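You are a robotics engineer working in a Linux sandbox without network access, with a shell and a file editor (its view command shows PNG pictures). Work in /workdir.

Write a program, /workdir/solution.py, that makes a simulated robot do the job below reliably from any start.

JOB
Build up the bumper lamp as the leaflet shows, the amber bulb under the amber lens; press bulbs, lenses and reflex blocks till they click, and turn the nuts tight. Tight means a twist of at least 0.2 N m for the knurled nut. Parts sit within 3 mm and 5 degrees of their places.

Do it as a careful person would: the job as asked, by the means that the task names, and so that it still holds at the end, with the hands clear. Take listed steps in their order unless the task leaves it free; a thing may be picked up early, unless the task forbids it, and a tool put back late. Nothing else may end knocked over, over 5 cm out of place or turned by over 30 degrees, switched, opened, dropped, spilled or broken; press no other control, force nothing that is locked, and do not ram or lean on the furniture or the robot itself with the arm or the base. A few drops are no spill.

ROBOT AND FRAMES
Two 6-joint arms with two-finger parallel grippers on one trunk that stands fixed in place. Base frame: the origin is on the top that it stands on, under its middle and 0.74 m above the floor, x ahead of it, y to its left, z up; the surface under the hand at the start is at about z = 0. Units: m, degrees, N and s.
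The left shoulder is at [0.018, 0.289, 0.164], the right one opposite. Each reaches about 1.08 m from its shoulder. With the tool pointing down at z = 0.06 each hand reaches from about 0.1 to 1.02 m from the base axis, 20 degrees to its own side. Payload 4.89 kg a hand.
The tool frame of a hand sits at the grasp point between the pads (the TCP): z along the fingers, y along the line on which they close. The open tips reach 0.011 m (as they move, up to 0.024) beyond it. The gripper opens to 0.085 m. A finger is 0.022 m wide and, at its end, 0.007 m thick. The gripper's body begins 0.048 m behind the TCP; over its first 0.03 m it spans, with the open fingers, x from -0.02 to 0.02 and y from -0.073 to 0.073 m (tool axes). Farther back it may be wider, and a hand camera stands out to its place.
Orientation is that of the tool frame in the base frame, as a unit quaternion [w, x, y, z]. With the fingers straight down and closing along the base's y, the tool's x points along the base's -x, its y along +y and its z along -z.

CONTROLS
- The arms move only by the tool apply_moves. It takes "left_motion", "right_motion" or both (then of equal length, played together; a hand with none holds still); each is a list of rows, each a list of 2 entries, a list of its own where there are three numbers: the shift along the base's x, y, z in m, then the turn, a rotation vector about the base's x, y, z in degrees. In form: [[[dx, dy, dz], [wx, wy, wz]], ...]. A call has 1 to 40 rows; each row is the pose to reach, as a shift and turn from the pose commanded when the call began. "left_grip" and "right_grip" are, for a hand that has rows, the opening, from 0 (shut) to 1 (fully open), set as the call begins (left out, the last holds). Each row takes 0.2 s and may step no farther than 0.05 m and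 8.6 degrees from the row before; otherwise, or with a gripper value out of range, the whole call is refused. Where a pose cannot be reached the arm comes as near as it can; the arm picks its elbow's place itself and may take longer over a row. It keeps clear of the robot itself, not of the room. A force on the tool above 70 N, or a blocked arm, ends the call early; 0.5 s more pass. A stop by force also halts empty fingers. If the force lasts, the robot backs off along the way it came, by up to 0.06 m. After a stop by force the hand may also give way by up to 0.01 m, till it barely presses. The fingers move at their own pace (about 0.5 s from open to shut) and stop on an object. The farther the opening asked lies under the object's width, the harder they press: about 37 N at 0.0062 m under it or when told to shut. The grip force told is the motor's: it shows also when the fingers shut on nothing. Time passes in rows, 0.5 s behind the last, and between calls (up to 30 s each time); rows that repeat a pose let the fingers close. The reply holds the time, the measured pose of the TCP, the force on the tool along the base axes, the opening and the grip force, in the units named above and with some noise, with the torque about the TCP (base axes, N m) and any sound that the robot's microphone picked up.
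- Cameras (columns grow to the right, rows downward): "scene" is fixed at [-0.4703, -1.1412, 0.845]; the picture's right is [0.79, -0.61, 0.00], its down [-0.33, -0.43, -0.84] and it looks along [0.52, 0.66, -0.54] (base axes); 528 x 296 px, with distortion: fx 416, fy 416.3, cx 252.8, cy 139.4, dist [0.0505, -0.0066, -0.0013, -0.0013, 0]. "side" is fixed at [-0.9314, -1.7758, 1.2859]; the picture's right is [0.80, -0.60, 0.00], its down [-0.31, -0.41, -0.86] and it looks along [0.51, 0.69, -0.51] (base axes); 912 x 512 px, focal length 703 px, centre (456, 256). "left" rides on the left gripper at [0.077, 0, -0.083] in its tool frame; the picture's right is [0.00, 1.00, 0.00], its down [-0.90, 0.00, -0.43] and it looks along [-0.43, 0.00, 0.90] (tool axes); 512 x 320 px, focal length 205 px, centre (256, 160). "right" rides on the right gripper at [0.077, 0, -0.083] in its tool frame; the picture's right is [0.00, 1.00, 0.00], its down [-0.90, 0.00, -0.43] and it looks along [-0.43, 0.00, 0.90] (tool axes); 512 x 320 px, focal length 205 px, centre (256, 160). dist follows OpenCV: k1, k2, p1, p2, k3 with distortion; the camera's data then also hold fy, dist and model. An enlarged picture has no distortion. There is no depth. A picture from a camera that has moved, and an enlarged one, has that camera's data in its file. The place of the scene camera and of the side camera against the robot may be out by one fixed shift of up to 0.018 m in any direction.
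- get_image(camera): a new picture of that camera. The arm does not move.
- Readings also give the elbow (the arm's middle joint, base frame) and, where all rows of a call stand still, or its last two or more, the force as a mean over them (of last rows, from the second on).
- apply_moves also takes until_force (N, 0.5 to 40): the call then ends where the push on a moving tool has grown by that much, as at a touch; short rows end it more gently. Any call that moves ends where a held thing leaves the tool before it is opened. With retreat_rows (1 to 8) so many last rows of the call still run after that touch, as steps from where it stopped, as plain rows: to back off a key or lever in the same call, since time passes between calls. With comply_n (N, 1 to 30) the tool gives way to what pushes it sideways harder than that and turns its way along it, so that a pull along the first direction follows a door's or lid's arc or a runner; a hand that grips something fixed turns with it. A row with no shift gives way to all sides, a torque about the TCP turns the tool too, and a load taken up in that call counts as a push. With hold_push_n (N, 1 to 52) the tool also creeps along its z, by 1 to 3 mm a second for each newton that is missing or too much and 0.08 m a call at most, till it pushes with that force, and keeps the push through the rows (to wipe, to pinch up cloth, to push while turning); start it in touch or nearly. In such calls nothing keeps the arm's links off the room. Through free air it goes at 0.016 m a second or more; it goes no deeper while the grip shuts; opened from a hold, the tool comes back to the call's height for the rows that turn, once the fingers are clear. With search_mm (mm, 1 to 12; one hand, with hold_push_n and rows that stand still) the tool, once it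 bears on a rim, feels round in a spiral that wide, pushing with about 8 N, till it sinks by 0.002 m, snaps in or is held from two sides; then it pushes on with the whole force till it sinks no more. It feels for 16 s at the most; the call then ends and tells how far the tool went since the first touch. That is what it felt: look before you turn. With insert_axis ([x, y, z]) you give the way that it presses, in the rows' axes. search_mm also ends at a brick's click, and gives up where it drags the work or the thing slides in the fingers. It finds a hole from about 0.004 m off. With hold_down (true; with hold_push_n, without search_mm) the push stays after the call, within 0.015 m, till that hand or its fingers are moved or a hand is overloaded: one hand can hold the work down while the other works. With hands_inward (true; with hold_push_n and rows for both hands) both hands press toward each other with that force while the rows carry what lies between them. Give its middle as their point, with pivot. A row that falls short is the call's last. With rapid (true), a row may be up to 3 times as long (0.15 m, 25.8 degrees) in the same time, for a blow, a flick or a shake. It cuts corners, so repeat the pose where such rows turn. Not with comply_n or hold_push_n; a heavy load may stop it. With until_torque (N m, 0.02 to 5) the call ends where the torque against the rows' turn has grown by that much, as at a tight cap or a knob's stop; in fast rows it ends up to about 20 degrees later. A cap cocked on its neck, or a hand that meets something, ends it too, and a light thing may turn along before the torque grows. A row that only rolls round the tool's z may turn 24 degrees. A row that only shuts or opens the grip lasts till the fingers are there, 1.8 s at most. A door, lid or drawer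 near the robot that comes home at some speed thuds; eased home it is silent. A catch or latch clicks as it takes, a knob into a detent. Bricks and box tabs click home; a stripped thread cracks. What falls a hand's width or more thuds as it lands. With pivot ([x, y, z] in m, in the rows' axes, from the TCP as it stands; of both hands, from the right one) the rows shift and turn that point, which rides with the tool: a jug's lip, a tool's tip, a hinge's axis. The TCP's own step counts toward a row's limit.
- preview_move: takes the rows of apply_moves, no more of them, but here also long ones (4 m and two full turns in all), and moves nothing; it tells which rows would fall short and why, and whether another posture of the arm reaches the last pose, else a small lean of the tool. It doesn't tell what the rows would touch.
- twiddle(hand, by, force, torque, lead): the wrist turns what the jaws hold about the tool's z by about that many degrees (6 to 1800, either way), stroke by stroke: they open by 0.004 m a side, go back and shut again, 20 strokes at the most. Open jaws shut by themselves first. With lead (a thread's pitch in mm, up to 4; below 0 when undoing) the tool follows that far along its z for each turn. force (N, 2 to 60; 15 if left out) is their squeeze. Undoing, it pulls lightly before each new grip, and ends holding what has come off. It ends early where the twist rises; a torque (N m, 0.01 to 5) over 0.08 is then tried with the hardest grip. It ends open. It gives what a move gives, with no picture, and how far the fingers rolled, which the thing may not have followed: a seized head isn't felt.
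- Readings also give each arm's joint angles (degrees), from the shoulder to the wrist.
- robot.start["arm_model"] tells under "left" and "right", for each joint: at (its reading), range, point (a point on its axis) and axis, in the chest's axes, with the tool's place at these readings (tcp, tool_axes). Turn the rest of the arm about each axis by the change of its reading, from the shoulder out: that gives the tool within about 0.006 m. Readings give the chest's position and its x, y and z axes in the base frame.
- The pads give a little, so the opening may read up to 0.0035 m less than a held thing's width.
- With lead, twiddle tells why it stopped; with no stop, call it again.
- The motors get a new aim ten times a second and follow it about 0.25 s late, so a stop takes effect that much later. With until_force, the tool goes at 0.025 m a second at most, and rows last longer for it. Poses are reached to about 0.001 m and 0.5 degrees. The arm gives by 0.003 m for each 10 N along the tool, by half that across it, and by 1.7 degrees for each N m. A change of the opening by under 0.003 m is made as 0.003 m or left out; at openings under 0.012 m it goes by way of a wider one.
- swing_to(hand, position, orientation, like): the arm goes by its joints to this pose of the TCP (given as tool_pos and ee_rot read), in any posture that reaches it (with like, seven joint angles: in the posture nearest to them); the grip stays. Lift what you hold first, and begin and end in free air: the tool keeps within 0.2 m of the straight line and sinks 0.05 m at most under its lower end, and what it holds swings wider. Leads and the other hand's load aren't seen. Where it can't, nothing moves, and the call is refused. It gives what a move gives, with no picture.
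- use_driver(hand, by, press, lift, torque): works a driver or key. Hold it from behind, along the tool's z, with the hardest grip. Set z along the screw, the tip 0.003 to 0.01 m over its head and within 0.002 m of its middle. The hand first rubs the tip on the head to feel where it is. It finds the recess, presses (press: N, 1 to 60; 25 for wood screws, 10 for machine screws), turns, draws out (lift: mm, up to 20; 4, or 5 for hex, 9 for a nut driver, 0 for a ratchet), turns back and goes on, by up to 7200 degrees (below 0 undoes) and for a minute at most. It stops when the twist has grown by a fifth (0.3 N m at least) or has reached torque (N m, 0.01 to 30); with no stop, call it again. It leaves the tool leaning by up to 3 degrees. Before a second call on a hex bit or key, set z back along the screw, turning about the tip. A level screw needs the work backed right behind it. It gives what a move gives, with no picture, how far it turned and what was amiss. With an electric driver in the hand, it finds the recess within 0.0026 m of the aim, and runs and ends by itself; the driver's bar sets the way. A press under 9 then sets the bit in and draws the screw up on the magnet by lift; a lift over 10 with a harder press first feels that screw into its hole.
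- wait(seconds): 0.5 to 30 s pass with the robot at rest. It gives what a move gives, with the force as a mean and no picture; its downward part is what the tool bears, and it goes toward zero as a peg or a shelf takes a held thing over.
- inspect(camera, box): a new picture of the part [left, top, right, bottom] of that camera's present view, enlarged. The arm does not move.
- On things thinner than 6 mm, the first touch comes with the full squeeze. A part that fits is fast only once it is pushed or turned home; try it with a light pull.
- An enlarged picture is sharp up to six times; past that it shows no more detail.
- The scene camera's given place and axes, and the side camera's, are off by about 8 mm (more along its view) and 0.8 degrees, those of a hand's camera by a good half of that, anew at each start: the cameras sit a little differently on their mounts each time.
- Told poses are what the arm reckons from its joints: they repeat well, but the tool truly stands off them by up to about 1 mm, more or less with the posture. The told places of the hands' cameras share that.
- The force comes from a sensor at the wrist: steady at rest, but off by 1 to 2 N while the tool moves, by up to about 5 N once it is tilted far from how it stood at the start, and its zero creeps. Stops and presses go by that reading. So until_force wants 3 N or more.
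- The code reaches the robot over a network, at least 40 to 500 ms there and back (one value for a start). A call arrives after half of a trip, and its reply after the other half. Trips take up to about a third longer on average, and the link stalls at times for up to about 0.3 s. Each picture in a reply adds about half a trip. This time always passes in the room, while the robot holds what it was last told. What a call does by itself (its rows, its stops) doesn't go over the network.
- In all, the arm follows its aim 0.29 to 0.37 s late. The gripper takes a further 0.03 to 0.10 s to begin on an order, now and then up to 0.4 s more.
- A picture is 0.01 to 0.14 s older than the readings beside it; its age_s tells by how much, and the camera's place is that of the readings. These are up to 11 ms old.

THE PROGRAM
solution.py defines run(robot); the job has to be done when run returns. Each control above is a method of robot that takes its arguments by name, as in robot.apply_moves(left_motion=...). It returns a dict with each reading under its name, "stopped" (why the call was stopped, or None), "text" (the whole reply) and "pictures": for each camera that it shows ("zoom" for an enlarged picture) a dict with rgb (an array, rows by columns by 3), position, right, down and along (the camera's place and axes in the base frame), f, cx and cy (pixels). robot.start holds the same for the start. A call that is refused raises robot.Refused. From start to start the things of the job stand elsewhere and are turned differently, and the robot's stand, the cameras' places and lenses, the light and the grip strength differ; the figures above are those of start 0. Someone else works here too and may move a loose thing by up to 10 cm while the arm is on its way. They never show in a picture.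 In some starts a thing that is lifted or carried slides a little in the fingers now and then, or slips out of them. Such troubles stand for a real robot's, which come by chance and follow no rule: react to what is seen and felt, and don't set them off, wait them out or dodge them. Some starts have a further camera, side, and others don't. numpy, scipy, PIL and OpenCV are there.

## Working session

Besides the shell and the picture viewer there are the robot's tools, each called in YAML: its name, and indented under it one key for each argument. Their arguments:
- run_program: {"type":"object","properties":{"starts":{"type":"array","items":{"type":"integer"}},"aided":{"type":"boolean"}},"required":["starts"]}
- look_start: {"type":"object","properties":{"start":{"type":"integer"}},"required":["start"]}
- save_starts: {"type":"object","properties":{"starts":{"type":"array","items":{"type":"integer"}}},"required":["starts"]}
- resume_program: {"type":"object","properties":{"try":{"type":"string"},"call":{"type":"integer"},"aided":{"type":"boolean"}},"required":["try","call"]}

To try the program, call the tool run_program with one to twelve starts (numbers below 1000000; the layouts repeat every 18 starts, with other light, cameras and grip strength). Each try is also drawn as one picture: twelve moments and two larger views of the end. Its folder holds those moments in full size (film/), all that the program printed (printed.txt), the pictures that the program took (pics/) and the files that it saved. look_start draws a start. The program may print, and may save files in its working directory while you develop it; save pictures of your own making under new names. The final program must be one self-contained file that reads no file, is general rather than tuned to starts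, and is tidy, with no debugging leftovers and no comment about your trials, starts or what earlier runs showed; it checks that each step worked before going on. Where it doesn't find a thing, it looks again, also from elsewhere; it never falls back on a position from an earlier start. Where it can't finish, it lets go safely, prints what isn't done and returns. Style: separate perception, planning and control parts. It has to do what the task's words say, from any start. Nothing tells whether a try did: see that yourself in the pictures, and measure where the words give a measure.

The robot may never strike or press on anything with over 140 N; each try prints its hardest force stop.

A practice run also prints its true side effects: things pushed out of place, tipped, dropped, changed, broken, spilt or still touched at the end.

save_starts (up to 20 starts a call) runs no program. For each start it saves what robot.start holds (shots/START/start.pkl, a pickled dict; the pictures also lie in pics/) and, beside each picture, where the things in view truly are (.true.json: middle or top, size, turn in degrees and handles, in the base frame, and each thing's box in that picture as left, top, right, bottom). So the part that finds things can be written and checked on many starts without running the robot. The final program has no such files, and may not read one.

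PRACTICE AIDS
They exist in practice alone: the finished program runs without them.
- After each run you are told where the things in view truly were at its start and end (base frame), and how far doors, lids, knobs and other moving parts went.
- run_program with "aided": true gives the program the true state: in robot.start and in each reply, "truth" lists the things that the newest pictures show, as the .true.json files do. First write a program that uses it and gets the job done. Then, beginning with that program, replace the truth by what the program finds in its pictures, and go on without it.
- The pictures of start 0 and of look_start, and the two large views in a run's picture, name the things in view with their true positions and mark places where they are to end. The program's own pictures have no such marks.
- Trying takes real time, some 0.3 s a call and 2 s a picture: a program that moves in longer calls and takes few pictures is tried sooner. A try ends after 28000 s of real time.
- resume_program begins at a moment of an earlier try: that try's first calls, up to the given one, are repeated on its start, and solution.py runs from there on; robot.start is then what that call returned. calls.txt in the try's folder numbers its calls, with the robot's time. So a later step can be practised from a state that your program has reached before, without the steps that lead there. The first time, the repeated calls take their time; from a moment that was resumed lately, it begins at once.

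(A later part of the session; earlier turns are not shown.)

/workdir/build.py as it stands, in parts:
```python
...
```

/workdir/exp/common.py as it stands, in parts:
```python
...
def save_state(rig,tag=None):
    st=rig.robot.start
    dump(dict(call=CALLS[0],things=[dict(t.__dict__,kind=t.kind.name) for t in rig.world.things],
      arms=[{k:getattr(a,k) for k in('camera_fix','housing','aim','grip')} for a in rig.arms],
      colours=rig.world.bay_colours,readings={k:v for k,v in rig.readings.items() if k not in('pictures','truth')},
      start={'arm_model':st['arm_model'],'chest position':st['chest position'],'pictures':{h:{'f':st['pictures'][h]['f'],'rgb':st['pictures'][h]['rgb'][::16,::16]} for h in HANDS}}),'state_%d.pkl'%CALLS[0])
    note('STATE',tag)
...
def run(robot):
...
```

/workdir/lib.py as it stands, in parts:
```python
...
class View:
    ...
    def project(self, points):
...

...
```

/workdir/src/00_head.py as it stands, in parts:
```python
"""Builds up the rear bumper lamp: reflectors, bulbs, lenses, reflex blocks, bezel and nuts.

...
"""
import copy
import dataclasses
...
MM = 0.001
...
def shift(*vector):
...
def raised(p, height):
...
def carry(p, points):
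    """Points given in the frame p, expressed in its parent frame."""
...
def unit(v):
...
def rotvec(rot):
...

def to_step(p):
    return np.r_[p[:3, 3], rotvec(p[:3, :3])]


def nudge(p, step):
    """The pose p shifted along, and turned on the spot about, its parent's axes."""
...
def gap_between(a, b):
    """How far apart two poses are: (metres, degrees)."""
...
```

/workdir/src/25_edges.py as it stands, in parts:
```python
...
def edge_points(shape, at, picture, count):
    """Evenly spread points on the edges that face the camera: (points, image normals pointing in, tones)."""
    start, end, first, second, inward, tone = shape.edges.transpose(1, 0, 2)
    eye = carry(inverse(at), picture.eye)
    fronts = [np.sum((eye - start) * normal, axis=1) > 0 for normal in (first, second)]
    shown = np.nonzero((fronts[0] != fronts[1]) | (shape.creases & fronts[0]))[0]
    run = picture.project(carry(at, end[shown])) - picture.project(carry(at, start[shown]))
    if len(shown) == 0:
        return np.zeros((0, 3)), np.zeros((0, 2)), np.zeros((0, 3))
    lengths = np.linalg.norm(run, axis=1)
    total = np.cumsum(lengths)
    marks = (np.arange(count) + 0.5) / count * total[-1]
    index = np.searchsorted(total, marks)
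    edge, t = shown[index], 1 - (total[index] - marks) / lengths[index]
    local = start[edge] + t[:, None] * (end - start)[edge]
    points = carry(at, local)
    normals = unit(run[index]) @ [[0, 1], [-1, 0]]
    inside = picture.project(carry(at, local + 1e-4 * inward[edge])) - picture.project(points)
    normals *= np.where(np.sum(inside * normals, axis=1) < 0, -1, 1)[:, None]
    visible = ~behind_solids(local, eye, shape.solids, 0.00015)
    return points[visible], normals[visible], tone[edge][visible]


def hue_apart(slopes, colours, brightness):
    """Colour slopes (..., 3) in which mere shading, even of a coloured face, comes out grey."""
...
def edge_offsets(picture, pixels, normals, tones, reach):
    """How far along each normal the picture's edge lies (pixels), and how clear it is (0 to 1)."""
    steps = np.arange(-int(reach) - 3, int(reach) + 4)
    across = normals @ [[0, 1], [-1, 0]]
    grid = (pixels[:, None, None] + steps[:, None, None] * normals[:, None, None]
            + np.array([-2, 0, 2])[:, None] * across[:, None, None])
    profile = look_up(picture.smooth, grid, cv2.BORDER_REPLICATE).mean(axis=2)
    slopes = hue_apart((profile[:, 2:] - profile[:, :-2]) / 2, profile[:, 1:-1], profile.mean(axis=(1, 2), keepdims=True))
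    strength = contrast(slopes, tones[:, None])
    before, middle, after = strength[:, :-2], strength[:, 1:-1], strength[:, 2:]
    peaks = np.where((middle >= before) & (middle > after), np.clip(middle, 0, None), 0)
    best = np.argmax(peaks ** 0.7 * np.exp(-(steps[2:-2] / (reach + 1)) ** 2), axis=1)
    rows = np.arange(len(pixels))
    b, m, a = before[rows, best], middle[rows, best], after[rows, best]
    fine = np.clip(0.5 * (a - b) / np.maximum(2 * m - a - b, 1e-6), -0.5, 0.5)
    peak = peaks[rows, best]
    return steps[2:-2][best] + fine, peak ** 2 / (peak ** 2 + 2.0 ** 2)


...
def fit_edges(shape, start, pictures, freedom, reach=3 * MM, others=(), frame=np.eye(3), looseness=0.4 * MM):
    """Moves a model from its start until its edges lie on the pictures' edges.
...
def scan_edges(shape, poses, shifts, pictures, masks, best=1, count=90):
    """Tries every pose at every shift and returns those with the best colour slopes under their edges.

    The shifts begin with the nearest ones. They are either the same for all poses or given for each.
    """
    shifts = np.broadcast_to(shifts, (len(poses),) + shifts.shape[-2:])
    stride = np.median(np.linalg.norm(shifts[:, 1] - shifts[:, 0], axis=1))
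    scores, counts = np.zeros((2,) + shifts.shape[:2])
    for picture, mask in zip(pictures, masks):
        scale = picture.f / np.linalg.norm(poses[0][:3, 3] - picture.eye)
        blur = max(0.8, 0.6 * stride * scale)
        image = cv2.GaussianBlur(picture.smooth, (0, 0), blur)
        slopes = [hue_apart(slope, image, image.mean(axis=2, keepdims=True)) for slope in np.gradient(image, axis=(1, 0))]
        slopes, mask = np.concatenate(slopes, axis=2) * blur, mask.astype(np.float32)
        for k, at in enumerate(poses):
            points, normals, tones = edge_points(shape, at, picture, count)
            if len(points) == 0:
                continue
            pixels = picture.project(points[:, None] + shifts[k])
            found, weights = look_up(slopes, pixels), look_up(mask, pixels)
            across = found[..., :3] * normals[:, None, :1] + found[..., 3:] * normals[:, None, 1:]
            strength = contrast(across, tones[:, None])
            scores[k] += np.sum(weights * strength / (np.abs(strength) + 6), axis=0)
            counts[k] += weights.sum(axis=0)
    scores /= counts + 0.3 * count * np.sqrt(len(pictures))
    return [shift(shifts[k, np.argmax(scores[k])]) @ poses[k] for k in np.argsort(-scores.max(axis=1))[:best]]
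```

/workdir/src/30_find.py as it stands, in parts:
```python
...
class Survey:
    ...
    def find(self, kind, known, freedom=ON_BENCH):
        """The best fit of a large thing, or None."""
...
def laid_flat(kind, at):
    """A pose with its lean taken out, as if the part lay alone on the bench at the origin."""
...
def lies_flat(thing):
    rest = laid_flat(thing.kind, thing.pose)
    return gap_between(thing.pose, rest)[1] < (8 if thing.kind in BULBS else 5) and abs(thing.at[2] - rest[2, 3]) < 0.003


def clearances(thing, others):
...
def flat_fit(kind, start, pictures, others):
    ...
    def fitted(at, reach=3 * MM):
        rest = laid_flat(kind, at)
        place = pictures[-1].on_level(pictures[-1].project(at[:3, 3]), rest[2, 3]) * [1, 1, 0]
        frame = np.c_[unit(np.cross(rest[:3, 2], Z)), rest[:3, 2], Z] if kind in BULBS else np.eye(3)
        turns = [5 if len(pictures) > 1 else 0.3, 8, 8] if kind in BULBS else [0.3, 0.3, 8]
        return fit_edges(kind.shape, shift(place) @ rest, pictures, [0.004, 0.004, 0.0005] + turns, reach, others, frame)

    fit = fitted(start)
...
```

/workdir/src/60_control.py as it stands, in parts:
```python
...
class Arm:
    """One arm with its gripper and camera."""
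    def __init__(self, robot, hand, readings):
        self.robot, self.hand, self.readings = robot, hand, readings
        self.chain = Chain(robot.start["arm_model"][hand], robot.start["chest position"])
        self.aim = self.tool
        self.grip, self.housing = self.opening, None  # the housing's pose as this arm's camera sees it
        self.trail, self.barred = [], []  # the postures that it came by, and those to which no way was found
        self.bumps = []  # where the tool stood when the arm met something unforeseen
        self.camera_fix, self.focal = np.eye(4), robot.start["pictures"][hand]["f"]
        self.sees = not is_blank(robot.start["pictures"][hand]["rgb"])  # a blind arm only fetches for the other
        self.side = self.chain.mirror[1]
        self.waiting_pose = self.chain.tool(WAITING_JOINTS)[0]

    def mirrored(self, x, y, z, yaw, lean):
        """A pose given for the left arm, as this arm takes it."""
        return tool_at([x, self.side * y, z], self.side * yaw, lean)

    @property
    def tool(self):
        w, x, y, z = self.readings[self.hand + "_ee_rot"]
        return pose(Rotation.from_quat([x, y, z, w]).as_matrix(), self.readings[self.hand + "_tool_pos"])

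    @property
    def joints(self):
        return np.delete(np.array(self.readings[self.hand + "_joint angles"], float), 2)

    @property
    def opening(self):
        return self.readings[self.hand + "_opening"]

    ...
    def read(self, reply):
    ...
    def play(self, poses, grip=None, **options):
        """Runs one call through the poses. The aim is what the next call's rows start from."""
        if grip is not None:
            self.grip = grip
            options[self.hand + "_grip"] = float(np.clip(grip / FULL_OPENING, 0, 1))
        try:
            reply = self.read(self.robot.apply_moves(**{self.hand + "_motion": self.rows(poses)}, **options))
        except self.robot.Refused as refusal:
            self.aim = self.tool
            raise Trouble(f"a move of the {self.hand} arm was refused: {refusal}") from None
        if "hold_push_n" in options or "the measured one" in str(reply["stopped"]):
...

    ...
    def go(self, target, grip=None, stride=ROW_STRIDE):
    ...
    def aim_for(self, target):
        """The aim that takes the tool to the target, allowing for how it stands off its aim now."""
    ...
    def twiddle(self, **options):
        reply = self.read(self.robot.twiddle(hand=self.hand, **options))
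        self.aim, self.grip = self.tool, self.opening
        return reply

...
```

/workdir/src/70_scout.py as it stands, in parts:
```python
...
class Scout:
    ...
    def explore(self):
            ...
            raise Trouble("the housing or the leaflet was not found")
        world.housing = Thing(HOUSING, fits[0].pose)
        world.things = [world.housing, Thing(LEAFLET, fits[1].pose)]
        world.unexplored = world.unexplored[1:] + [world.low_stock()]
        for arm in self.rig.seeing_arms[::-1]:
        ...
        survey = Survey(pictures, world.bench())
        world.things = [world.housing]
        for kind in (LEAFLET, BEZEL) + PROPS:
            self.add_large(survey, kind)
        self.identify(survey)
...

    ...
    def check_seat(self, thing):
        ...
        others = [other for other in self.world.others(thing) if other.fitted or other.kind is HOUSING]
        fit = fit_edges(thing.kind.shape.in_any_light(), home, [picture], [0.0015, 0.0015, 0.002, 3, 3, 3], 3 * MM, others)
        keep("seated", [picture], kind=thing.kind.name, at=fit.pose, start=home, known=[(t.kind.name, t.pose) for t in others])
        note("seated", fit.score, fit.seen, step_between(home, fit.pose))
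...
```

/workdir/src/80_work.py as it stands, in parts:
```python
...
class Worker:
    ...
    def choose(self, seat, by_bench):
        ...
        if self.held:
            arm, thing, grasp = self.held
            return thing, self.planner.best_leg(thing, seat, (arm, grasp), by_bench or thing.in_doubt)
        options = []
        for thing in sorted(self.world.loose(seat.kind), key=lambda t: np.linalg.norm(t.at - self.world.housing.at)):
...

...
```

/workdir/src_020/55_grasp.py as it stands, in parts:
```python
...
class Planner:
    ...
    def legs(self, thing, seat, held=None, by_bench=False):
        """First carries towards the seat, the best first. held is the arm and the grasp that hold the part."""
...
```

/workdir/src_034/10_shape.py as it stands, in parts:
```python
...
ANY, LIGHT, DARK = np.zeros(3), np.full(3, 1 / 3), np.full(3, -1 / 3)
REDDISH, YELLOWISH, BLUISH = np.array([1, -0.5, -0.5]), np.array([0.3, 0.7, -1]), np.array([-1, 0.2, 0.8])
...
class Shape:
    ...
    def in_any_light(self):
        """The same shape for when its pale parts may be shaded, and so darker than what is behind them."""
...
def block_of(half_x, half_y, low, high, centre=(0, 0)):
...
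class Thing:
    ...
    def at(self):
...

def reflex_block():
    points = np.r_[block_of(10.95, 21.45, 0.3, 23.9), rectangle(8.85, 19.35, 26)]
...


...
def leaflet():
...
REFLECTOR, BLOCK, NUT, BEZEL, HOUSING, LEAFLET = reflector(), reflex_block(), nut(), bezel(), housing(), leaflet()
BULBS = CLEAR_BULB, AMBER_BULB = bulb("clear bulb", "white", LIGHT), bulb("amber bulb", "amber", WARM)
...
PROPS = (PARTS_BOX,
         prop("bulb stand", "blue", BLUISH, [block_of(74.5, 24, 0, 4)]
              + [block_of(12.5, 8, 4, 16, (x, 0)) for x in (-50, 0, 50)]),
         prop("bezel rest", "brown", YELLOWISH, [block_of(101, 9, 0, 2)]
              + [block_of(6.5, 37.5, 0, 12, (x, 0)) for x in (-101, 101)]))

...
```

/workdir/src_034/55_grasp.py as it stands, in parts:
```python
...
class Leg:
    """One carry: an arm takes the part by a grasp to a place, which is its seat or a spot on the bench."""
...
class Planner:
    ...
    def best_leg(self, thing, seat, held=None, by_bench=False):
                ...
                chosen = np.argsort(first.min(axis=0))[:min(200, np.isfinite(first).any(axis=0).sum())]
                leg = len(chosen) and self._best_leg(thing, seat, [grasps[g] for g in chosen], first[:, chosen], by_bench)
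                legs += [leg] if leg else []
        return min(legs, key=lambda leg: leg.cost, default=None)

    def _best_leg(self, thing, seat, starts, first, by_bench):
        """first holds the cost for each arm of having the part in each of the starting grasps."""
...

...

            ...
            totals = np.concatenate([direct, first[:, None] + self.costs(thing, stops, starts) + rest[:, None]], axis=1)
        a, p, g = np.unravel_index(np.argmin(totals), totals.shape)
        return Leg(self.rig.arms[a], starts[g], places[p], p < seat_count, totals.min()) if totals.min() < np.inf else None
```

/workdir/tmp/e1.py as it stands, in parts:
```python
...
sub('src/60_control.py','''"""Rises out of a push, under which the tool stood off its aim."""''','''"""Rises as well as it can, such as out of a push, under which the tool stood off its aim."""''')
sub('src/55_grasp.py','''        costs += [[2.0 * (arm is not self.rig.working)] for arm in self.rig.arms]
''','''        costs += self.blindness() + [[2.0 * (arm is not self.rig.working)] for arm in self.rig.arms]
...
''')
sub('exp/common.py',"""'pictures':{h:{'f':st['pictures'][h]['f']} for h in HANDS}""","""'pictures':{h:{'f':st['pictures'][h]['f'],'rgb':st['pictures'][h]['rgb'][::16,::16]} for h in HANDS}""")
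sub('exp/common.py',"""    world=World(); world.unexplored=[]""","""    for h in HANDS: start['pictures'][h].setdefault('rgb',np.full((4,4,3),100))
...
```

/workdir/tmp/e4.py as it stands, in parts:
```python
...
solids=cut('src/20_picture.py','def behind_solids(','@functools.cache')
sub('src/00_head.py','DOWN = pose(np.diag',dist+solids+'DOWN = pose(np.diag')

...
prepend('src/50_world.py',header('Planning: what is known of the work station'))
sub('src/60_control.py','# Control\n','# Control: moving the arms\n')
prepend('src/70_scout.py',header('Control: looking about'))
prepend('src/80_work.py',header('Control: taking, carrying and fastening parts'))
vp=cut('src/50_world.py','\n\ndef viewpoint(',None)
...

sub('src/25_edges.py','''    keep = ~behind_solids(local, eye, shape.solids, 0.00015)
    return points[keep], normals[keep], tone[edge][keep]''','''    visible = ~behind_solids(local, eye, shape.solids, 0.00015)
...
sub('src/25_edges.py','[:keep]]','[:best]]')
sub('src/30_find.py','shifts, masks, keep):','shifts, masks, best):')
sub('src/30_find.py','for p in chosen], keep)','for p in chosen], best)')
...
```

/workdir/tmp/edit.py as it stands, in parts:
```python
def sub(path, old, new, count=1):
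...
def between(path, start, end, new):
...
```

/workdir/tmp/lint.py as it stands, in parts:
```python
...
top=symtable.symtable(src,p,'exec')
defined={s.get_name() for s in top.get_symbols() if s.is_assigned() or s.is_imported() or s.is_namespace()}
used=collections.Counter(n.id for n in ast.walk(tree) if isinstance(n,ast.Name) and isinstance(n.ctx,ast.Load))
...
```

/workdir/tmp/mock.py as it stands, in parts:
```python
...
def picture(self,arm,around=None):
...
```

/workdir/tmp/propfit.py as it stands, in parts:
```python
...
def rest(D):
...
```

```bash
cd /workdir/tmp && cat > e5.py <<'EOF'
from edit import *
import re
sub('src/00_head.py','''def to_step(p):
    return np.r_[p[:3, 3], rotvec(p[:3, :3])]


''','')
sub('exp/common.py','KEPT=[]\n','''KEPT=[]
def to_step(p): return np.r_[p[:3, 3], rotvec(p[:3, :3])]
Arm.force=property(lambda self: np.array(self.readings[self.hand + "_force"]))
''')
sub('exp/common.py',"('camera_fix','housing','aim','grip')","('camera_fix','housing','aim')")
sub('src/60_control.py','''    @property
    def force(self):
        return np.array(self.readings[self.hand + "_force"])

''','')
sub('src/60_control.py',"self.grip, self.housing = self.opening, None  #","self.housing = None  #")
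sub('src/60_control.py',"            self.grip = grip\n","")
sub('src/60_control.py',"self.aim, self.grip = self.tool, self.opening","self.aim = self.tool")
sub('src/80_work.py','''        arm, thing, grasp = self.held
        target = place @ grasp.tool
        arm.go(arm.aim_for(raised(target, 0.04)))''','''        arm, _, grasp = self.held
        target = place @ grasp.tool
        arm.go(arm.aim_for(raised(target, 0.04)))''')
# model builders
t=open('/workdir/src/10_shape.py').read()
for name in ('reflector','bulb','lens','reflex_block','nut','bezel','housing','leaflet','prop'):
    t=re.sub(r'(?<![\w."])'+name+r'\(',name+'_model(',t)
t=t.replace('''REFLECTOR, BLOCK, NUT, BEZEL, HOUSING, LEAFLET = reflector_model(), reflex_block_model(), nut_model(), bezel_model(), housing_model(), leaflet_model()
''','''REFLECTOR, BLOCK, NUT = reflector_model(), reflex_block_model(), nut_model()
BEZEL, HOUSING, LEAFLET = bezel_model(), housing_model(), leaflet_model()
''')
t=t.replace('''LENSES = {"white": lens_model("white", LIGHT), "red": lens_model("red", REDDISH), "amber": lens_model("amber", YELLOWISH)}''',
'''LENSES = {colour: lens_model(colour, tone)
          for colour, tone in (("white", LIGHT), ("red", REDDISH), ("amber", YELLOWISH))}''')
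t=t.replace('''         prop_model("bulb stand", "blue", BLUISH, [block_of(74.5, 24, 0, 4)]
              + [''','''         prop_model("bulb stand", "blue", BLUISH, [block_of(74.5, 24, 0, 4)]
                    + [''').replace('''[block_of(101, 9, 0, 2)]
              + [''','''[block_of(101, 9, 0, 2)]
                    + [''')
open('/workdir/src/10_shape.py','w').write(t)
sub('src/25_edges.py','''    run = picture.project(carry(at, end[shown])) - picture.project(carry(at, start[shown]))
    if len(shown) == 0:
        return np.zeros((0, 3)), np.zeros((0, 2)), np.zeros((0, 3))
    lengths = np.linalg.norm(run, axis=1)''','''    if len(shown) == 0:
        return np.zeros((0, 3)), np.zeros((0, 2)), np.zeros((0, 3))
    spans = picture.project(carry(at, end[shown])) - picture.project(carry(at, start[shown]))
    lengths = np.linalg.norm(spans, axis=1)''')
sub('src/25_edges.py','unit(run[index])','unit(spans[index])')
sub('src/25_edges.py','''    slopes = hue_apart((profile[:, 2:] - profile[:, :-2]) / 2, profile[:, 1:-1], profile.mean(axis=(1, 2), keepdims=True))
''','''    brightness = profile.mean(axis=(1, 2), keepdims=True)
    slopes = hue_apart((profile[:, 2:] - profile[:, :-2]) / 2, profile[:, 1:-1], brightness)
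''')
sub('src/25_edges.py','''        slopes = [hue_apart(slope, image, image.mean(axis=2, keepdims=True)) for slope in np.gradient(image, axis=(1, 0))]
''','''        brightness = image.mean(axis=2, keepdims=True)
        slopes = [hue_apart(slope, image, brightness) for slope in np.gradient(image, axis=(1, 0))]
''')
sub('src/30_find.py','''    rest = laid_flat(thing.kind, thing.pose)
    return gap_between(thing.pose, rest)[1] < (8 if thing.kind in BULBS else 5) and abs(thing.at[2] - rest[2, 3]) < 0.003
''','''    rest = laid_flat(thing.kind, thing.pose)
    lean = gap_between(thing.pose, rest)[1]
    return lean < (8 if thing.kind in BULBS else 5) and abs(thing.at[2] - rest[2, 3]) < 0.003
''')
sub('src/30_find.py','''        return fit_edges(kind.shape, shift(place) @ rest, pictures, [0.004, 0.004, 0.0005] + turns, reach, others, frame)
''','''        freedom = [0.004, 0.004, 0.0005] + turns
        return fit_edges(kind.shape, shift(place) @ rest, pictures, freedom, reach, others, frame)
''')
sub('src/55_grasp.py','''                leg = len(chosen) and self._best_leg(thing, seat, [grasps[g] for g in chosen], first[:, chosen], by_bench)
                legs += [leg] if leg else []
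''','''                starts = [grasps[g] for g in chosen]
                if starts and (leg := self._best_leg(thing, seat, starts, first[:, chosen], by_bench)):
                    legs.append(leg)
''')
sub('src/55_grasp.py','''        a, p, g = np.unravel_index(np.argmin(totals), totals.shape)
        return Leg(self.rig.arms[a], starts[g], places[p], p < seat_count, totals.min()) if totals.min() < np.inf else None
''','''        if np.isinf(totals.min()):
            return None
        a, p, g = np.unravel_index(np.argmin(totals), totals.shape)
        return Leg(self.rig.arms[a], starts[g], places[p], p < seat_count, totals.min())
''')
sub('src/70_scout.py','''        fit = fit_edges(thing.kind.shape.in_any_light(), home, [picture], [0.0015, 0.0015, 0.002, 3, 3, 3], 3 * MM, others)
''','''        freedom = [0.0015, 0.0015, 0.002, 3, 3, 3]
        fit = fit_edges(thing.kind.shape.in_any_light(), home, [picture], freedom, 3 * MM, others)
''')
# keep the first fit of the leaflet where the second one fails
sub('src/70_scout.py','''        world.housing = Thing(HOUSING, fits[0].pose)
        world.things = [world.housing, Thing(LEAFLET, fits[1].pose)]
''','''        world.housing, leaflet = Thing(HOUSING, fits[0].pose), Thing(LEAFLET, fits[1].pose)
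        world.things = [world.housing, leaflet]
''')
sub('src/70_scout.py','''        world.things = [world.housing]
        for kind in (LEAFLET, BEZEL) + PROPS:
''','''        closer = survey.find(LEAFLET, [world.housing])
        if closer and closer.score > 0.3:
            leaflet.pose = closer.pose
        for kind in (BEZEL,) + PROPS:
''')
between('src/00_head.py','"""Builds','import copy','''"""Builds up the bumper lamp: reflectors, bulbs, lenses, reflex blocks, bezel and nuts.

The hands' cameras are calibrated on the housing, and each part is found by fitting the edges of
its model to their pictures. A part that lies wrongly for its seat is set down and taken anew. It
is measured between the pads, lowered by feel, and then pressed till it clicks or turned till tight.
A part that is not where it was thought to be is looked for.

The file runs from geometry and models through perception, planning and control to the job itself.
Lengths are in metres, angles in degrees, poses are 4 x 4 matrices.
"""
''')
EOF
python3 e5.py && cd .. && python3 build.py lib && python3 tmp/lint.py | grep -v "shadow .* \(x\|yaw\|pitch\|slant\)$"; sed -n '/^REFLECTOR, BLOCK/,/^@dataclass/p' src/10_shape.py; cat tmp/dev.py | head -30; sed -n 1,200p tmp/mock.py
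```

```text
shadow boxy_part colour
shadow bulb_shape tone
shadow bulb_model colour
shadow bulb_model tone
shadow lens_model colour
shadow lens_model tone
shadow prop_model colour
shadow prop_model tone
shadow edge_points tone
shadow recognise_fallen colour
shadow seats_in_order colour
shadow _add tone
shadow outline tone
shadow body tone
shadow window tone
shadow loop tone
shadow colour_map colour
2562 lines
REFLECTOR, BLOCK, NUT = reflector_model(), reflex_block_model(), nut_model()
BEZEL, HOUSING, LEAFLET = bezel_model(), housing_model(), leaflet_model()
BULBS = CLEAR_BULB, AMBER_BULB = bulb_model("clear bulb", "white", LIGHT), bulb_model("amber bulb", "amber", WARM)
WEDGE, MIRRORING_BEZEL = bulb_shape(), mirroring(BEZEL.shape)
LENSES = {colour: lens_model(colour, tone)
          for colour, tone in (("white", LIGHT), ("red", REDDISH), ("amber", YELLOWISH))}
KIT = {REFLECTOR: 3, CLEAR_BULB: 2, AMBER_BULB: 1, **dict.fromkeys(LENSES.values(), 1), BLOCK: 2, BEZEL: 1, NUT: 2}
PARTS_BOX = prop_model("parts box", "brown", YELLOWISH, [block_of(110, 60, 0, 100)])
PROPS = (PARTS_BOX,
         prop_model("bulb stand", "blue", BLUISH, [block_of(74.5, 24, 0, 4)]
                    + [block_of(12.5, 8, 4, 16, (x, 0)) for x in (-50, 0, 50)]),
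         prop_model("bezel rest", "brown", YELLOWISH, [block_of(101, 9, 0, 2)]
                    + [block_of(6.5, 37.5, 0, 12, (x, 0)) for x in (-101, 101)]))


@dataclass
import sys,pickle,glob,time; sys.path[:0]=['/workdir','/workdir/tmp']
from lib import *
import lib
from mont import mont
np.set_printoptions(precision=2,suppress=True,linewidth=200)
U=np.array([1e3,1e3,1e3,1,1,1])
def pic(d,fix=None):
    t=d['told']
    p=Picture(dict(rgb=d['rgb'],right=t[:3,0],down=t[:3,1],along=t[:3,2],position=t[:3,3],f=d['f'],cx=d['centre'][0]+.5,cy=d['centre'][1]+.5),np.eye(4),d['hand'],d['tool'],d['opening'],d['rods'])
    p.pose=d['pose'] if fix is None else p.told@fix
    p.name=d.get('name'); p.extra=d
    return p
def load(f,fix=None): return [pic(d,None if fix is None else fix[d['hand']]) for d in pickle.load(open(f,'rb'))]
def draw(p,items,scale=1,gain=1,count=200,text=None,others=()):
    im=np.clip(p.rgb[:,:,::-1]*float(gain),0,255).astype(np.uint8)
    if scale!=1: im=cv2.resize(im,None,fx=scale,fy=scale,interpolation=cv2.INTER_CUBIC)
    im=np.ascontiguousarray(im)
    for sh,at in items:
        pts,n,t=edge_points(sh,at,p,count); pts=pts[p.shows(pts,others)]
        for u in p.project(pts): cv2.circle(im,tuple((((u+.5)*scale-.5)*16).round().astype(int).tolist()),12,(0,255,0),-1,cv2.LINE_AA,4)
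    if text: cv2.putText(im,text,(3,14),0,0.5,(0,255,255),1)
    return im
"""Dry runs of planning and control with made-up perception. usage: mock.py libfile first last"""
import sys,pickle,time,traceback,importlib.util,os
os.environ['OMP_NUM_THREADS']=os.environ['OPENBLAS_NUM_THREADS']='1'
spec=importlib.util.spec_from_file_location('lib',sys.argv[1]); lib=importlib.util.module_from_spec(spec); sys.modules['lib']=lib; spec.loader.exec_module(lib)
from lib import *
cv2.setNumThreads(1)
L=pickle.load(open('/workdir/tmp/layouts.pkl','rb'))
K={k.name:k for k in list(KIT)+[BEZEL,HOUSING,LEAFLET]+list(PROPS)}
LOG=[]; EVENTS=[]
def fmt(x):
    if isinstance(x,np.ndarray):
        if x.shape==(4,4): x=to_step(x)
        if x.shape==(6,): x=x*[1e3,1e3,1e3,1,1,1]
        return '['+' '.join('%.4g'%v for v in x.ravel().round(4))+']'
    if isinstance(x,(tuple,list)): return '('+' '.join(map(fmt,x))+')'
    return '%.4g'%x if isinstance(x,float) else str(x)
def note(*a): LOG.append('#%d '%S.calls+' '.join(map(fmt,a)))
def event(*a): note('EVENT',*a); EVENTS.append(fmt(a))
lib.note=note; lib.keep=lambda *a,**k:None; lib.print=lambda *a:note('PRINT',*a)
def noisy(p,s=0.0005,a=0.4): return nudge(p,np.r_[rng.normal(0,s,2),rng.normal(0,s/2),rng.normal(0,a/3,2),rng.normal(0,a)])
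def pen(t,others):
    sk=t.skin(); return min([1]+[box_distance(sk,b).min() for o in others for b in o.boxes()]+[min(box_distance(o.skin(),b).min() for b in t.boxes()) for o in others if o.kind in KIT])
class Sim:
    class Refused(Exception): pass
    def __init__(self,seed):
        s=L[sorted(L)[seed%len(L)]]; self.calls=0; self.time=0
        self.things=[Thing(K[t['kind']],t['pose'].copy()) for t in s['things']]; self.H=self.things[0].pose
        for t in self.things:
            if t.kind in LENSES.values() and rng.random()<.5: t.pose=t.pose@turn(Y,180)
        self.chain={h:Chain(s['start']['arm_model'][h],s['start']['chest position']) for h in HANDS}
        self.cmd={'left':tool_at([.548,.121,.294]+rng.normal(0,.02,3)),'right':tool_at([.594,-.541,.365]+rng.normal(0,.02,3))}
        self.tool=dict(self.cmd); self.q={h:self.chain[h].joints(self.cmd[h],0)[0] for h in HANDS}
        self.open={h:.085 for h in HANDS}; self.held={h:None for h in HANDS}; self.clicked=set(); self.turns={}
        self.slip=rng.choice([0,0.015,0.03]); self.move_at=rng.integers(60,400) if rng.random()<.6 else -1
        for t in self.things:
            if t.kind in KIT and t.kind is not BEZEL and rng.random()<.15: self.displace(t)
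        self.start={**self.reply(),**s['start']}
        for h in HANDS: self.start['pictures'][h]['rgb']=np.full((4,4,3),255 if os.environ.get('BLIND')==h else 100)
    def free(self,t,gap=0.001):
        c=t.at; return (pen(t,[o for o in self.things if o is not t and np.linalg.norm(o.at-c)<.4])>gap and box_distance(c,(self.H@shift(0,-.075,0),np.array([.75,.35,.2])))<0
            and c[0]<self.H[0,3]+.32 and min(np.linalg.norm(c[:2]-k.base[:2]) for k in self.chain.values())>.115 and np.linalg.norm(c[:2])>.09)
    def displace(self,t):
        old=t.pose
        for _ in range(30):
            t.pose=nudge(old,np.r_[rng.uniform(-.07,.07,2),0,0,0,rng.uniform(-30,30)])
            if self.free(t,.015): return True
        t.pose=old
    def land(self,t):
        if t.kind is BEZEL: rests=[shift(0,0,t.kind.half[2])@turn(Z,np.degrees(np.arctan2(t.pose[1,0],t.pose[0,0])))]
        else: rests=t.kind.rests+[r@turn(X,180) for r in t.kind.rests if t.kind not in BULBS]
        at=t.at*[1,1,0]
        for k in range(3000):
            t.pose=shift(at+np.r_[rng.normal(0,.02+k*.0005,2),0])@turn(Z,rng.uniform(-1,1)*(20 if t.kind is BEZEL else 180))@rests[rng.integers(len(rests))]
            if self.free(t): return
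    def reply(self,**more):
        r=dict(stopped=None,text='',**{}); r.update(more)
        for h in HANDS:
            x,y,z,w=Rotation.from_matrix(self.tool[h][:3,:3]).as_quat()
            r.update({h+'_ee_rot':[w,x,y,z],h+'_tool_pos':self.tool[h][:3,3].round(4),h+'_joint angles':np.insert(self.q[h],2,0).round(1),h+'_opening':self.open[h],h+'_force':[0,0,0],h+'_finger_force':39 if self.held[h] else 0})
        return r
    def home(self,t):
        loc=carry(inverse(self.H),t.at)
        xs=BAYS if t.kind is REFLECTOR or t.kind in BULBS or t.kind in LENSES.values() else END_BAYS if t.kind is BLOCK else STUDS if t.kind is NUT else (0,)
        for x in xs:
            if np.hypot(loc[0]-x*MM,loc[1])<.003 and (abs(t.pose[2,2]) if t.kind is NUT else t.pose[2,2])>.99: return min(Seat(t.kind,x).poses(self.H),key=lambda p:gap_between(p,t.pose)[1])
    def grip(self,h,o):
        if self.held[h]:
            t,_,w=self.held[h]
            if o>w:
                self.held[h]=None; home=self.home(t)
                if home is not None and t.at[2]-home[2,3]<.009: t.pose=home; t.fitted=True
                elif t.skin()[:,2].min()<.004: t.pose=shift(t.at*[1,1,0])@laid_flat(t.kind,t.pose)
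                else: event('let go in the air',t.kind.name,t.pose); self.land(t)
            else: return
        elif o<self.open[h]:
            for t in self.things:
                if t.kind not in KIT or t.fitted or np.linalg.norm(t.at-self.tool[h][:3,3])>.2: continue
                tip=fingertip(min(self.open[h],.05)); g=np.stack(np.meshgrid(np.linspace(-.011,.011,7),np.arange(-self.open[h]/2,self.open[h]/2,.0005),np.linspace(tip-.03,tip-.001,9)),-1).reshape(-1,3)
                m=np.min([box_distance(carry(self.tool[h],g),b) for b in t.boxes()],axis=0)<0
                if m.sum()>5:
                    lo,hi=g[m,1].min(),g[m,1].max(); w=hi-lo
                    if t.kind is NUT and w>.024 and w<.04: w=.0255
                    if t.kind in BULBS and w>.018 and w<.03: w=.02
                    if w>o:
                        self.held[h]=t,shift(0,-(lo+hi)/2,0)@inverse(self.tool[h])@t.pose,w; self.open[h]=w-.001; return
        self.open[h]=o
    def apply_moves(self,**k):
        self.calls+=1
        if self.calls>2500: raise RuntimeError('too many calls')
        if self.calls==self.move_at:
            c=[t for t in self.things if t.kind in KIT and t.kind is not BEZEL and not t.fitted and all(not v or v[0] is not t for v in self.held.values()) and all(np.linalg.norm(t.at-p[:3,3])>.15 for p in self.tool.values())]
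            if c: t=c[rng.integers(len(c))]; self.displace(t); note('MOVED',t.kind.name,t.pose)
        h='left' if 'left_motion' in k else 'right'; rows=k[h+'_motion']; base=last=self.cmd[h]
        ps=[nudge(base,np.r_[a,b]) for a,b in rows]
        if not 1<=len(ps)<=40: event('refused rows'); raise self.Refused('rows')
        for p in ps:
            f,a=gap_between(last,p); last=p
            if f>.05 or a>8.6: event('refused step',f,a); raise self.Refused('step')
        if h+'_grip' in k: self.grip(h,k[h+'_grip']*.085)
        self.time+=1+.2*len(ps); more={}; hit=False
        for i,p in enumerate(ps):
            q=self.chain[h].joints(p,0)[0]
            if np.isnan(q[0]): event('out of reach',h,p); self.cmd[h]=ps[-1]; return self.reply()
            if np.abs(q-self.q[h]).max()>60: event('joint jump',h,q,self.q[h])
            self.cmd[h]=p; self.tool[h]=noisy(p,.0002,.15); self.q[h]=q
            t=self.held[h] and self.held[h][0]
            if t: t.pose=self.tool[h]@self.held[h][1]
            tip=carry(p,[0,0,fingertip(self.open[h])])
            if 'until_force' in k:
                stop=False
                if t: home=self.home(t); stop=t.skin()[:,2].min()<.0005 or (home is not None and t.at[2]<home[2,3]+(.007 if t.kind is NUT else .001))
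                elif self.open[h]<.002:
                    for o in self.things:
                        if o.fitted and FITTINGS[o.kind].clicks and np.linalg.norm((o.at-tip)[:2])<.004 and tip[2]<o.at[2]+o.kind.half[2]:
                            stop=True
                            if k['until_force']>20 and id(o) not in self.clicked: self.clicked.add(id(o)); more['heard']='snap'
                if stop: more['stopped']='the force on the tool changed'; break
            elif t and len(ps)>1 and t.at[2]>.05 and rng.random()<self.slip*(3 if i==0 else 0)+self.slip/8:
                self.held[h]=None; self.open[h]-=.005; self.land(t); note('SLIP',t.kind.name,t.pose); self.cmd[h]=self.tool[h]
                more['stopped']='the held thing left the tool; the commanded pose is now the measured one'; break
            if not hit and p[2,3]<.35:
                b=hand_balls(self.open[h]); c=carry(p,b[:,:3]); sk=t.skin()[::5] if t and self.home(t) is None else None
                for o in self.things:
                    if o is t or np.linalg.norm(o.at-p[:3,3])>.45 or (self.open[h]<.002 and o.fitted and np.linalg.norm((o.at-tip)[:2])<.004): continue
                    d=min((box_distance(c,x)-b[:,3]).min() for x in o.boxes()); e=min(box_distance(sk,x).min() for x in o.boxes()) if sk is not None else 1
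                    if min(d,e)<-.0025: hit=True; event('collision',h,'hand' if d<e else t.kind.name,o.kind.name,min(d,e),'until_force' in k); break
        return self.reply(**more)
    def preview_move(self,**k): self.calls+=1; return dict(text='fall short' if rng.random()<.2 else 'in reach')
    def twiddle(self,hand,by,**k):
        self.calls+=1
        if self.held[hand]: self.grip(hand,.034); self.turns[hand]=0
        self.turns[hand]+=1; done=self.turns[hand]>2
        return self.reply(**{'fingers rolled':350 if done else 900,'stopped':'torque asked for' if done else None})
def picture(self,arm,around=None):
    S.calls+=1; S.time+=.5
    v=View(arm.tool@CAMERA_MOUNT,arm.focal,arm.tool,arm.opening,self.rods(arm,arm.joints,self.other(arm).joints)); v.hand,v.told=arm.hand,v.pose; v.open_pixels=lambda *a:None
    return v
lib.Rig.picture=picture
def seen(t,p):
    sk=t.skin()[::7]; return p.shows(sk,[o for o in S.things if o is not t and np.linalg.norm(o.at-t.at)<.4]).mean()
def nearest(at,kinds,reach):
    c=[t for t in S.things if t.kind in kinds and not t.fitted and np.linalg.norm(t.at-at)<reach]
    return min(c,key=lambda t:np.linalg.norm(t.at-at),default=None)
def alike(t,start):
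    flips=[np.eye(4),turn(Z,180)]+([turn(Y,180),turn(X,180)] if t.kind.pattern or t.kind is NUT else [])
    if t.kind is NUT: return pose(start[:3,:3],t.at)
    return min((t.pose@f for f in flips),key=lambda p:gap_between(p,start)[1])
def unknown(known): return [t for t in S.things if t.kind in KIT and t.kind is not BEZEL and not t.fitted and all(np.linalg.norm(t.at-k.at)>.01 for k in known if k.kind in KIT and k.kind is not BEZEL)]
class MSurvey:
    def __init__(self,pictures,bench): self.pictures=pictures
    def find(self,kind,known,freedom=None): return Fit(noisy(next(t for t in S.things if t.kind is kind).pose,.001,.2),.8,1)
    def spots(self,known): return [t.at*[1,1,0]+.012*Z for t in unknown(known) if any(seen(t,p)>.6 for p in self.pictures)]
    def new_spots(self,kind,known,*a): return self.spots(known)
lib.Survey=MSurvey
lib.camera_fix=lambda ps,h:(np.eye(4),noisy(S.H,.0004,.08),6); lib.strip_colours=lambda *a:['white','red','amber']
def recognise(p,spot,kinds,known,bench):
    t=min((t for t in unknown(known) if t.kind in kinds and np.linalg.norm(t.at-spot)<.045),key=lambda t:np.linalg.norm(t.at-spot),default=None)
    if not t: return None
    s=seen(t,p); at=t.pose@(turn(Y,180) if t.kind.pattern and rng.random()<.5 else np.eye(4))
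    if (t.kind.pattern or t.kind is NUT) and at[2,2]<-.9: at=at@turn(Y,180)
    return Find(Thing(t.kind,noisy(at,.001,1),likeness=.85*np.sqrt(s)),s)
lib.recognise=recognise; lib.cross_checked=lambda g,*a:likeliest(g)
lib.recognise_fallen=lambda ps,spot,kind,known,bench:max(filter(None,[recognise(p,spot,[kind],known,bench) for p in ps]),key=lambda f:f.likeness,default=None)
lib.fallen_bezel=lambda ps,last,known:Fit(noisy(next(t for t in S.things if t.kind is BEZEL).pose),.8,1)
def settled_fit(kind,start,ps,others):
    t=nearest(start[:3,3],[kind],.012)
    return Fit(noisy(alike(t,start)),.85,1 if kind is BEZEL else seen(t,ps[-1])) if t else Fit(start,.1,1)
lib.settled_fit=settled_fit; lib.scan_edges=lambda shape,poses,*a,**k:poses[:1]
lib.held_fit=lambda kind,exp,p:Fit(noisy(alike(S.held[p.hand][0],exp),.0002,.1),.8,1)
lib.fit_edges=lambda shape,start,*a:Fit(start,.8 if any(t.fitted and np.linalg.norm(t.at-start[:3,3])<.004 for t in S.things) else .1,1)
lib.ripple=lambda p,th,end:.02*(nearest(th.at,[th.kind],.02).pose[:3,2]@th.pose[:3,2]*end>0)
os.makedirs('/workdir/tmp/mock',exist_ok=True)
for seed in range(int(sys.argv[2]),int(sys.argv[3])+1):
    rng=np.random.default_rng(seed); LOG.clear(); EVENTS.clear(); S=Sim(seed); t0=time.process_time()
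    try: lib.run(S)
    except Exception: event('CRASH',traceback.format_exc()[-700:])
    done=sum(t.fitted for t in S.things); open('/workdir/tmp/mock/%d.txt'%seed,'w').write('\n'.join(LOG)+'\n')
    print(seed,'layout',sorted(L)[seed%len(L)],'OK' if done==14 else 'FAIL %d'%done,'calls',S.calls,'cpu %.0f'%(time.process_time()-t0),'slips',sum('SLIP' in l for l in LOG),'noway',sum('no way' in l for l in LOG),[l for l in LOG if 'Stopped' in l or 'clearing' in l],*EVENTS[:4],flush=True)
```

```bash
cd /workdir && python3 - <<'EOF'
for f,anchor in (('tmp/dev.py','U=np.array'),('tmp/mock.py','cv2.setNumThreads')):
    t=open(f).read()
    t=t.replace(anchor,'def to_step(p): return np.r_[p[:3, 3], rotvec(p[:3, :3])]\nlib.to_step=to_step; Arm.force=0\n'+anchor,1)
    open(f,'w').write(t)
EOF
sed -i 's/if s.is_assigned() or s.is_imported() or s.is_namespace()}/if s.is_assigned() or s.is_imported() or s.is_namespace()}\ncomp={m.id for n in tree.body if not isinstance(n,(ast.FunctionDef,ast.ClassDef)) for c in ast.walk(n) if isinstance(c,ast.comprehension) for m in ast.walk(c.target) if isinstance(m,ast.Name)}; defined-=comp/' tmp/lint.py
python3 tmp/lint.py; cp lib.py tmp/lib_m.py; cd tmp; (timeout 500 python3 mock.py lib_m.py 1 4 > m1.txt 2>&1 &) ; timeout 500 python3 mock.py lib_m.py 5 8; sleep 20; cat m1.txt
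```

```text
undefined colour top
undefined tone top
undefined x top
undefined quarter top
undefined slant top
undefined pitch top
undefined yaw top
2562 lines
5 layout 5 OK calls 442 cpu 59 slips 0 noway 0 []
6 layout 6 OK calls 586 cpu 114 slips 4 noway 0 []
7 layout 7 OK calls 430 cpu 40 slips 0 noway 0 []
8 layout 8 OK calls 635 cpu 131 slips 5 noway 1 [] (collision right hand red lens -0.01318 False)
1 layout 1 OK calls 451 cpu 46 slips 0 noway 0 []
2 layout 2 OK calls 490 cpu 76 slips 0 noway 0 []
3 layout 3 OK calls 460 cpu 55 slips 0 noway 0 []
4 layout 4 OK calls 479 cpu 67 slips 0 noway 0 []
```

```bash
cd /workdir/tmp && grep -n -B14 -A4 "EVENT" mock/8.txt | cut -c1-220
```

```text
121-#249 pushed [-0.6542 0.3469 0.6382 -0.0286 -0.0166 0.1617] 0
122-#253 seated 0.8 1 [0 0 0 0 0 0]
123-#255 touch [-0.1763 0.181 -1.31 0.0904 -0.1143 -0.2796]
124-#256 press 25 [0.0237 0.181 -2.41 -0.093 -0.1027 -0.0721] 0
125-#260 refit red lens 0.85 1 [-0.9022 0.2 0.1266 -0.7502 -0.2595 0.3157]
126-#260 ripple red lens 1 0.02
127-#260 leg red lens (right False 11.5 0.006 [0 13.45 13.45 100.8 100.8 -41.77] [420 -380 26.75 0 0 180])
128-#263 refit red lens 0.85 1 [-0.2907 -0.3659 0.3594 0.0247 0.1251 -0.2933]
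129-#265 down False [-0.0528 -0.0084 -0.082 -0.0783 -0.1679 0.3842]
130-#266 shut 0.0585 0.06
131-#267 leg red lens (right False 9.823 0.006 [0 13.45 13.45 100.8 100.8 -41.77] [420 -380 26.75 0 0 180])
132-#268 SLIP red lens [273.7 -540.8 30 94.44 48.72 -94.44]
133-#268 PRINT While fitting the red lens: the right hand lost what it held.
134-#268 TROUBLE the right hand lost what it held
135:#269 EVENT collision right hand red lens -0.01318 False
136-#270 PRINT While fitting the red lens: the red lens slipped out of the fingers.
137-#270 TROUBLE the red lens slipped out of the fingers
138-#273 spot [0.2737 -0.5408 0.012] (red lens 0.85 1 [274.1 -540.6 30.22 94.38 49.05 -95.05])
139-#273 cross 1 (red lens 0.85 1 [274.1 -540.6 30.22 94.38 49.05 -95.05])
```

```bash
cd /workdir && cp -r src src_035 && python3 build.py final && grep -c "" solution.py && grep -n "note(\|keep(\|truth" solution.py
```

```text
2561
```

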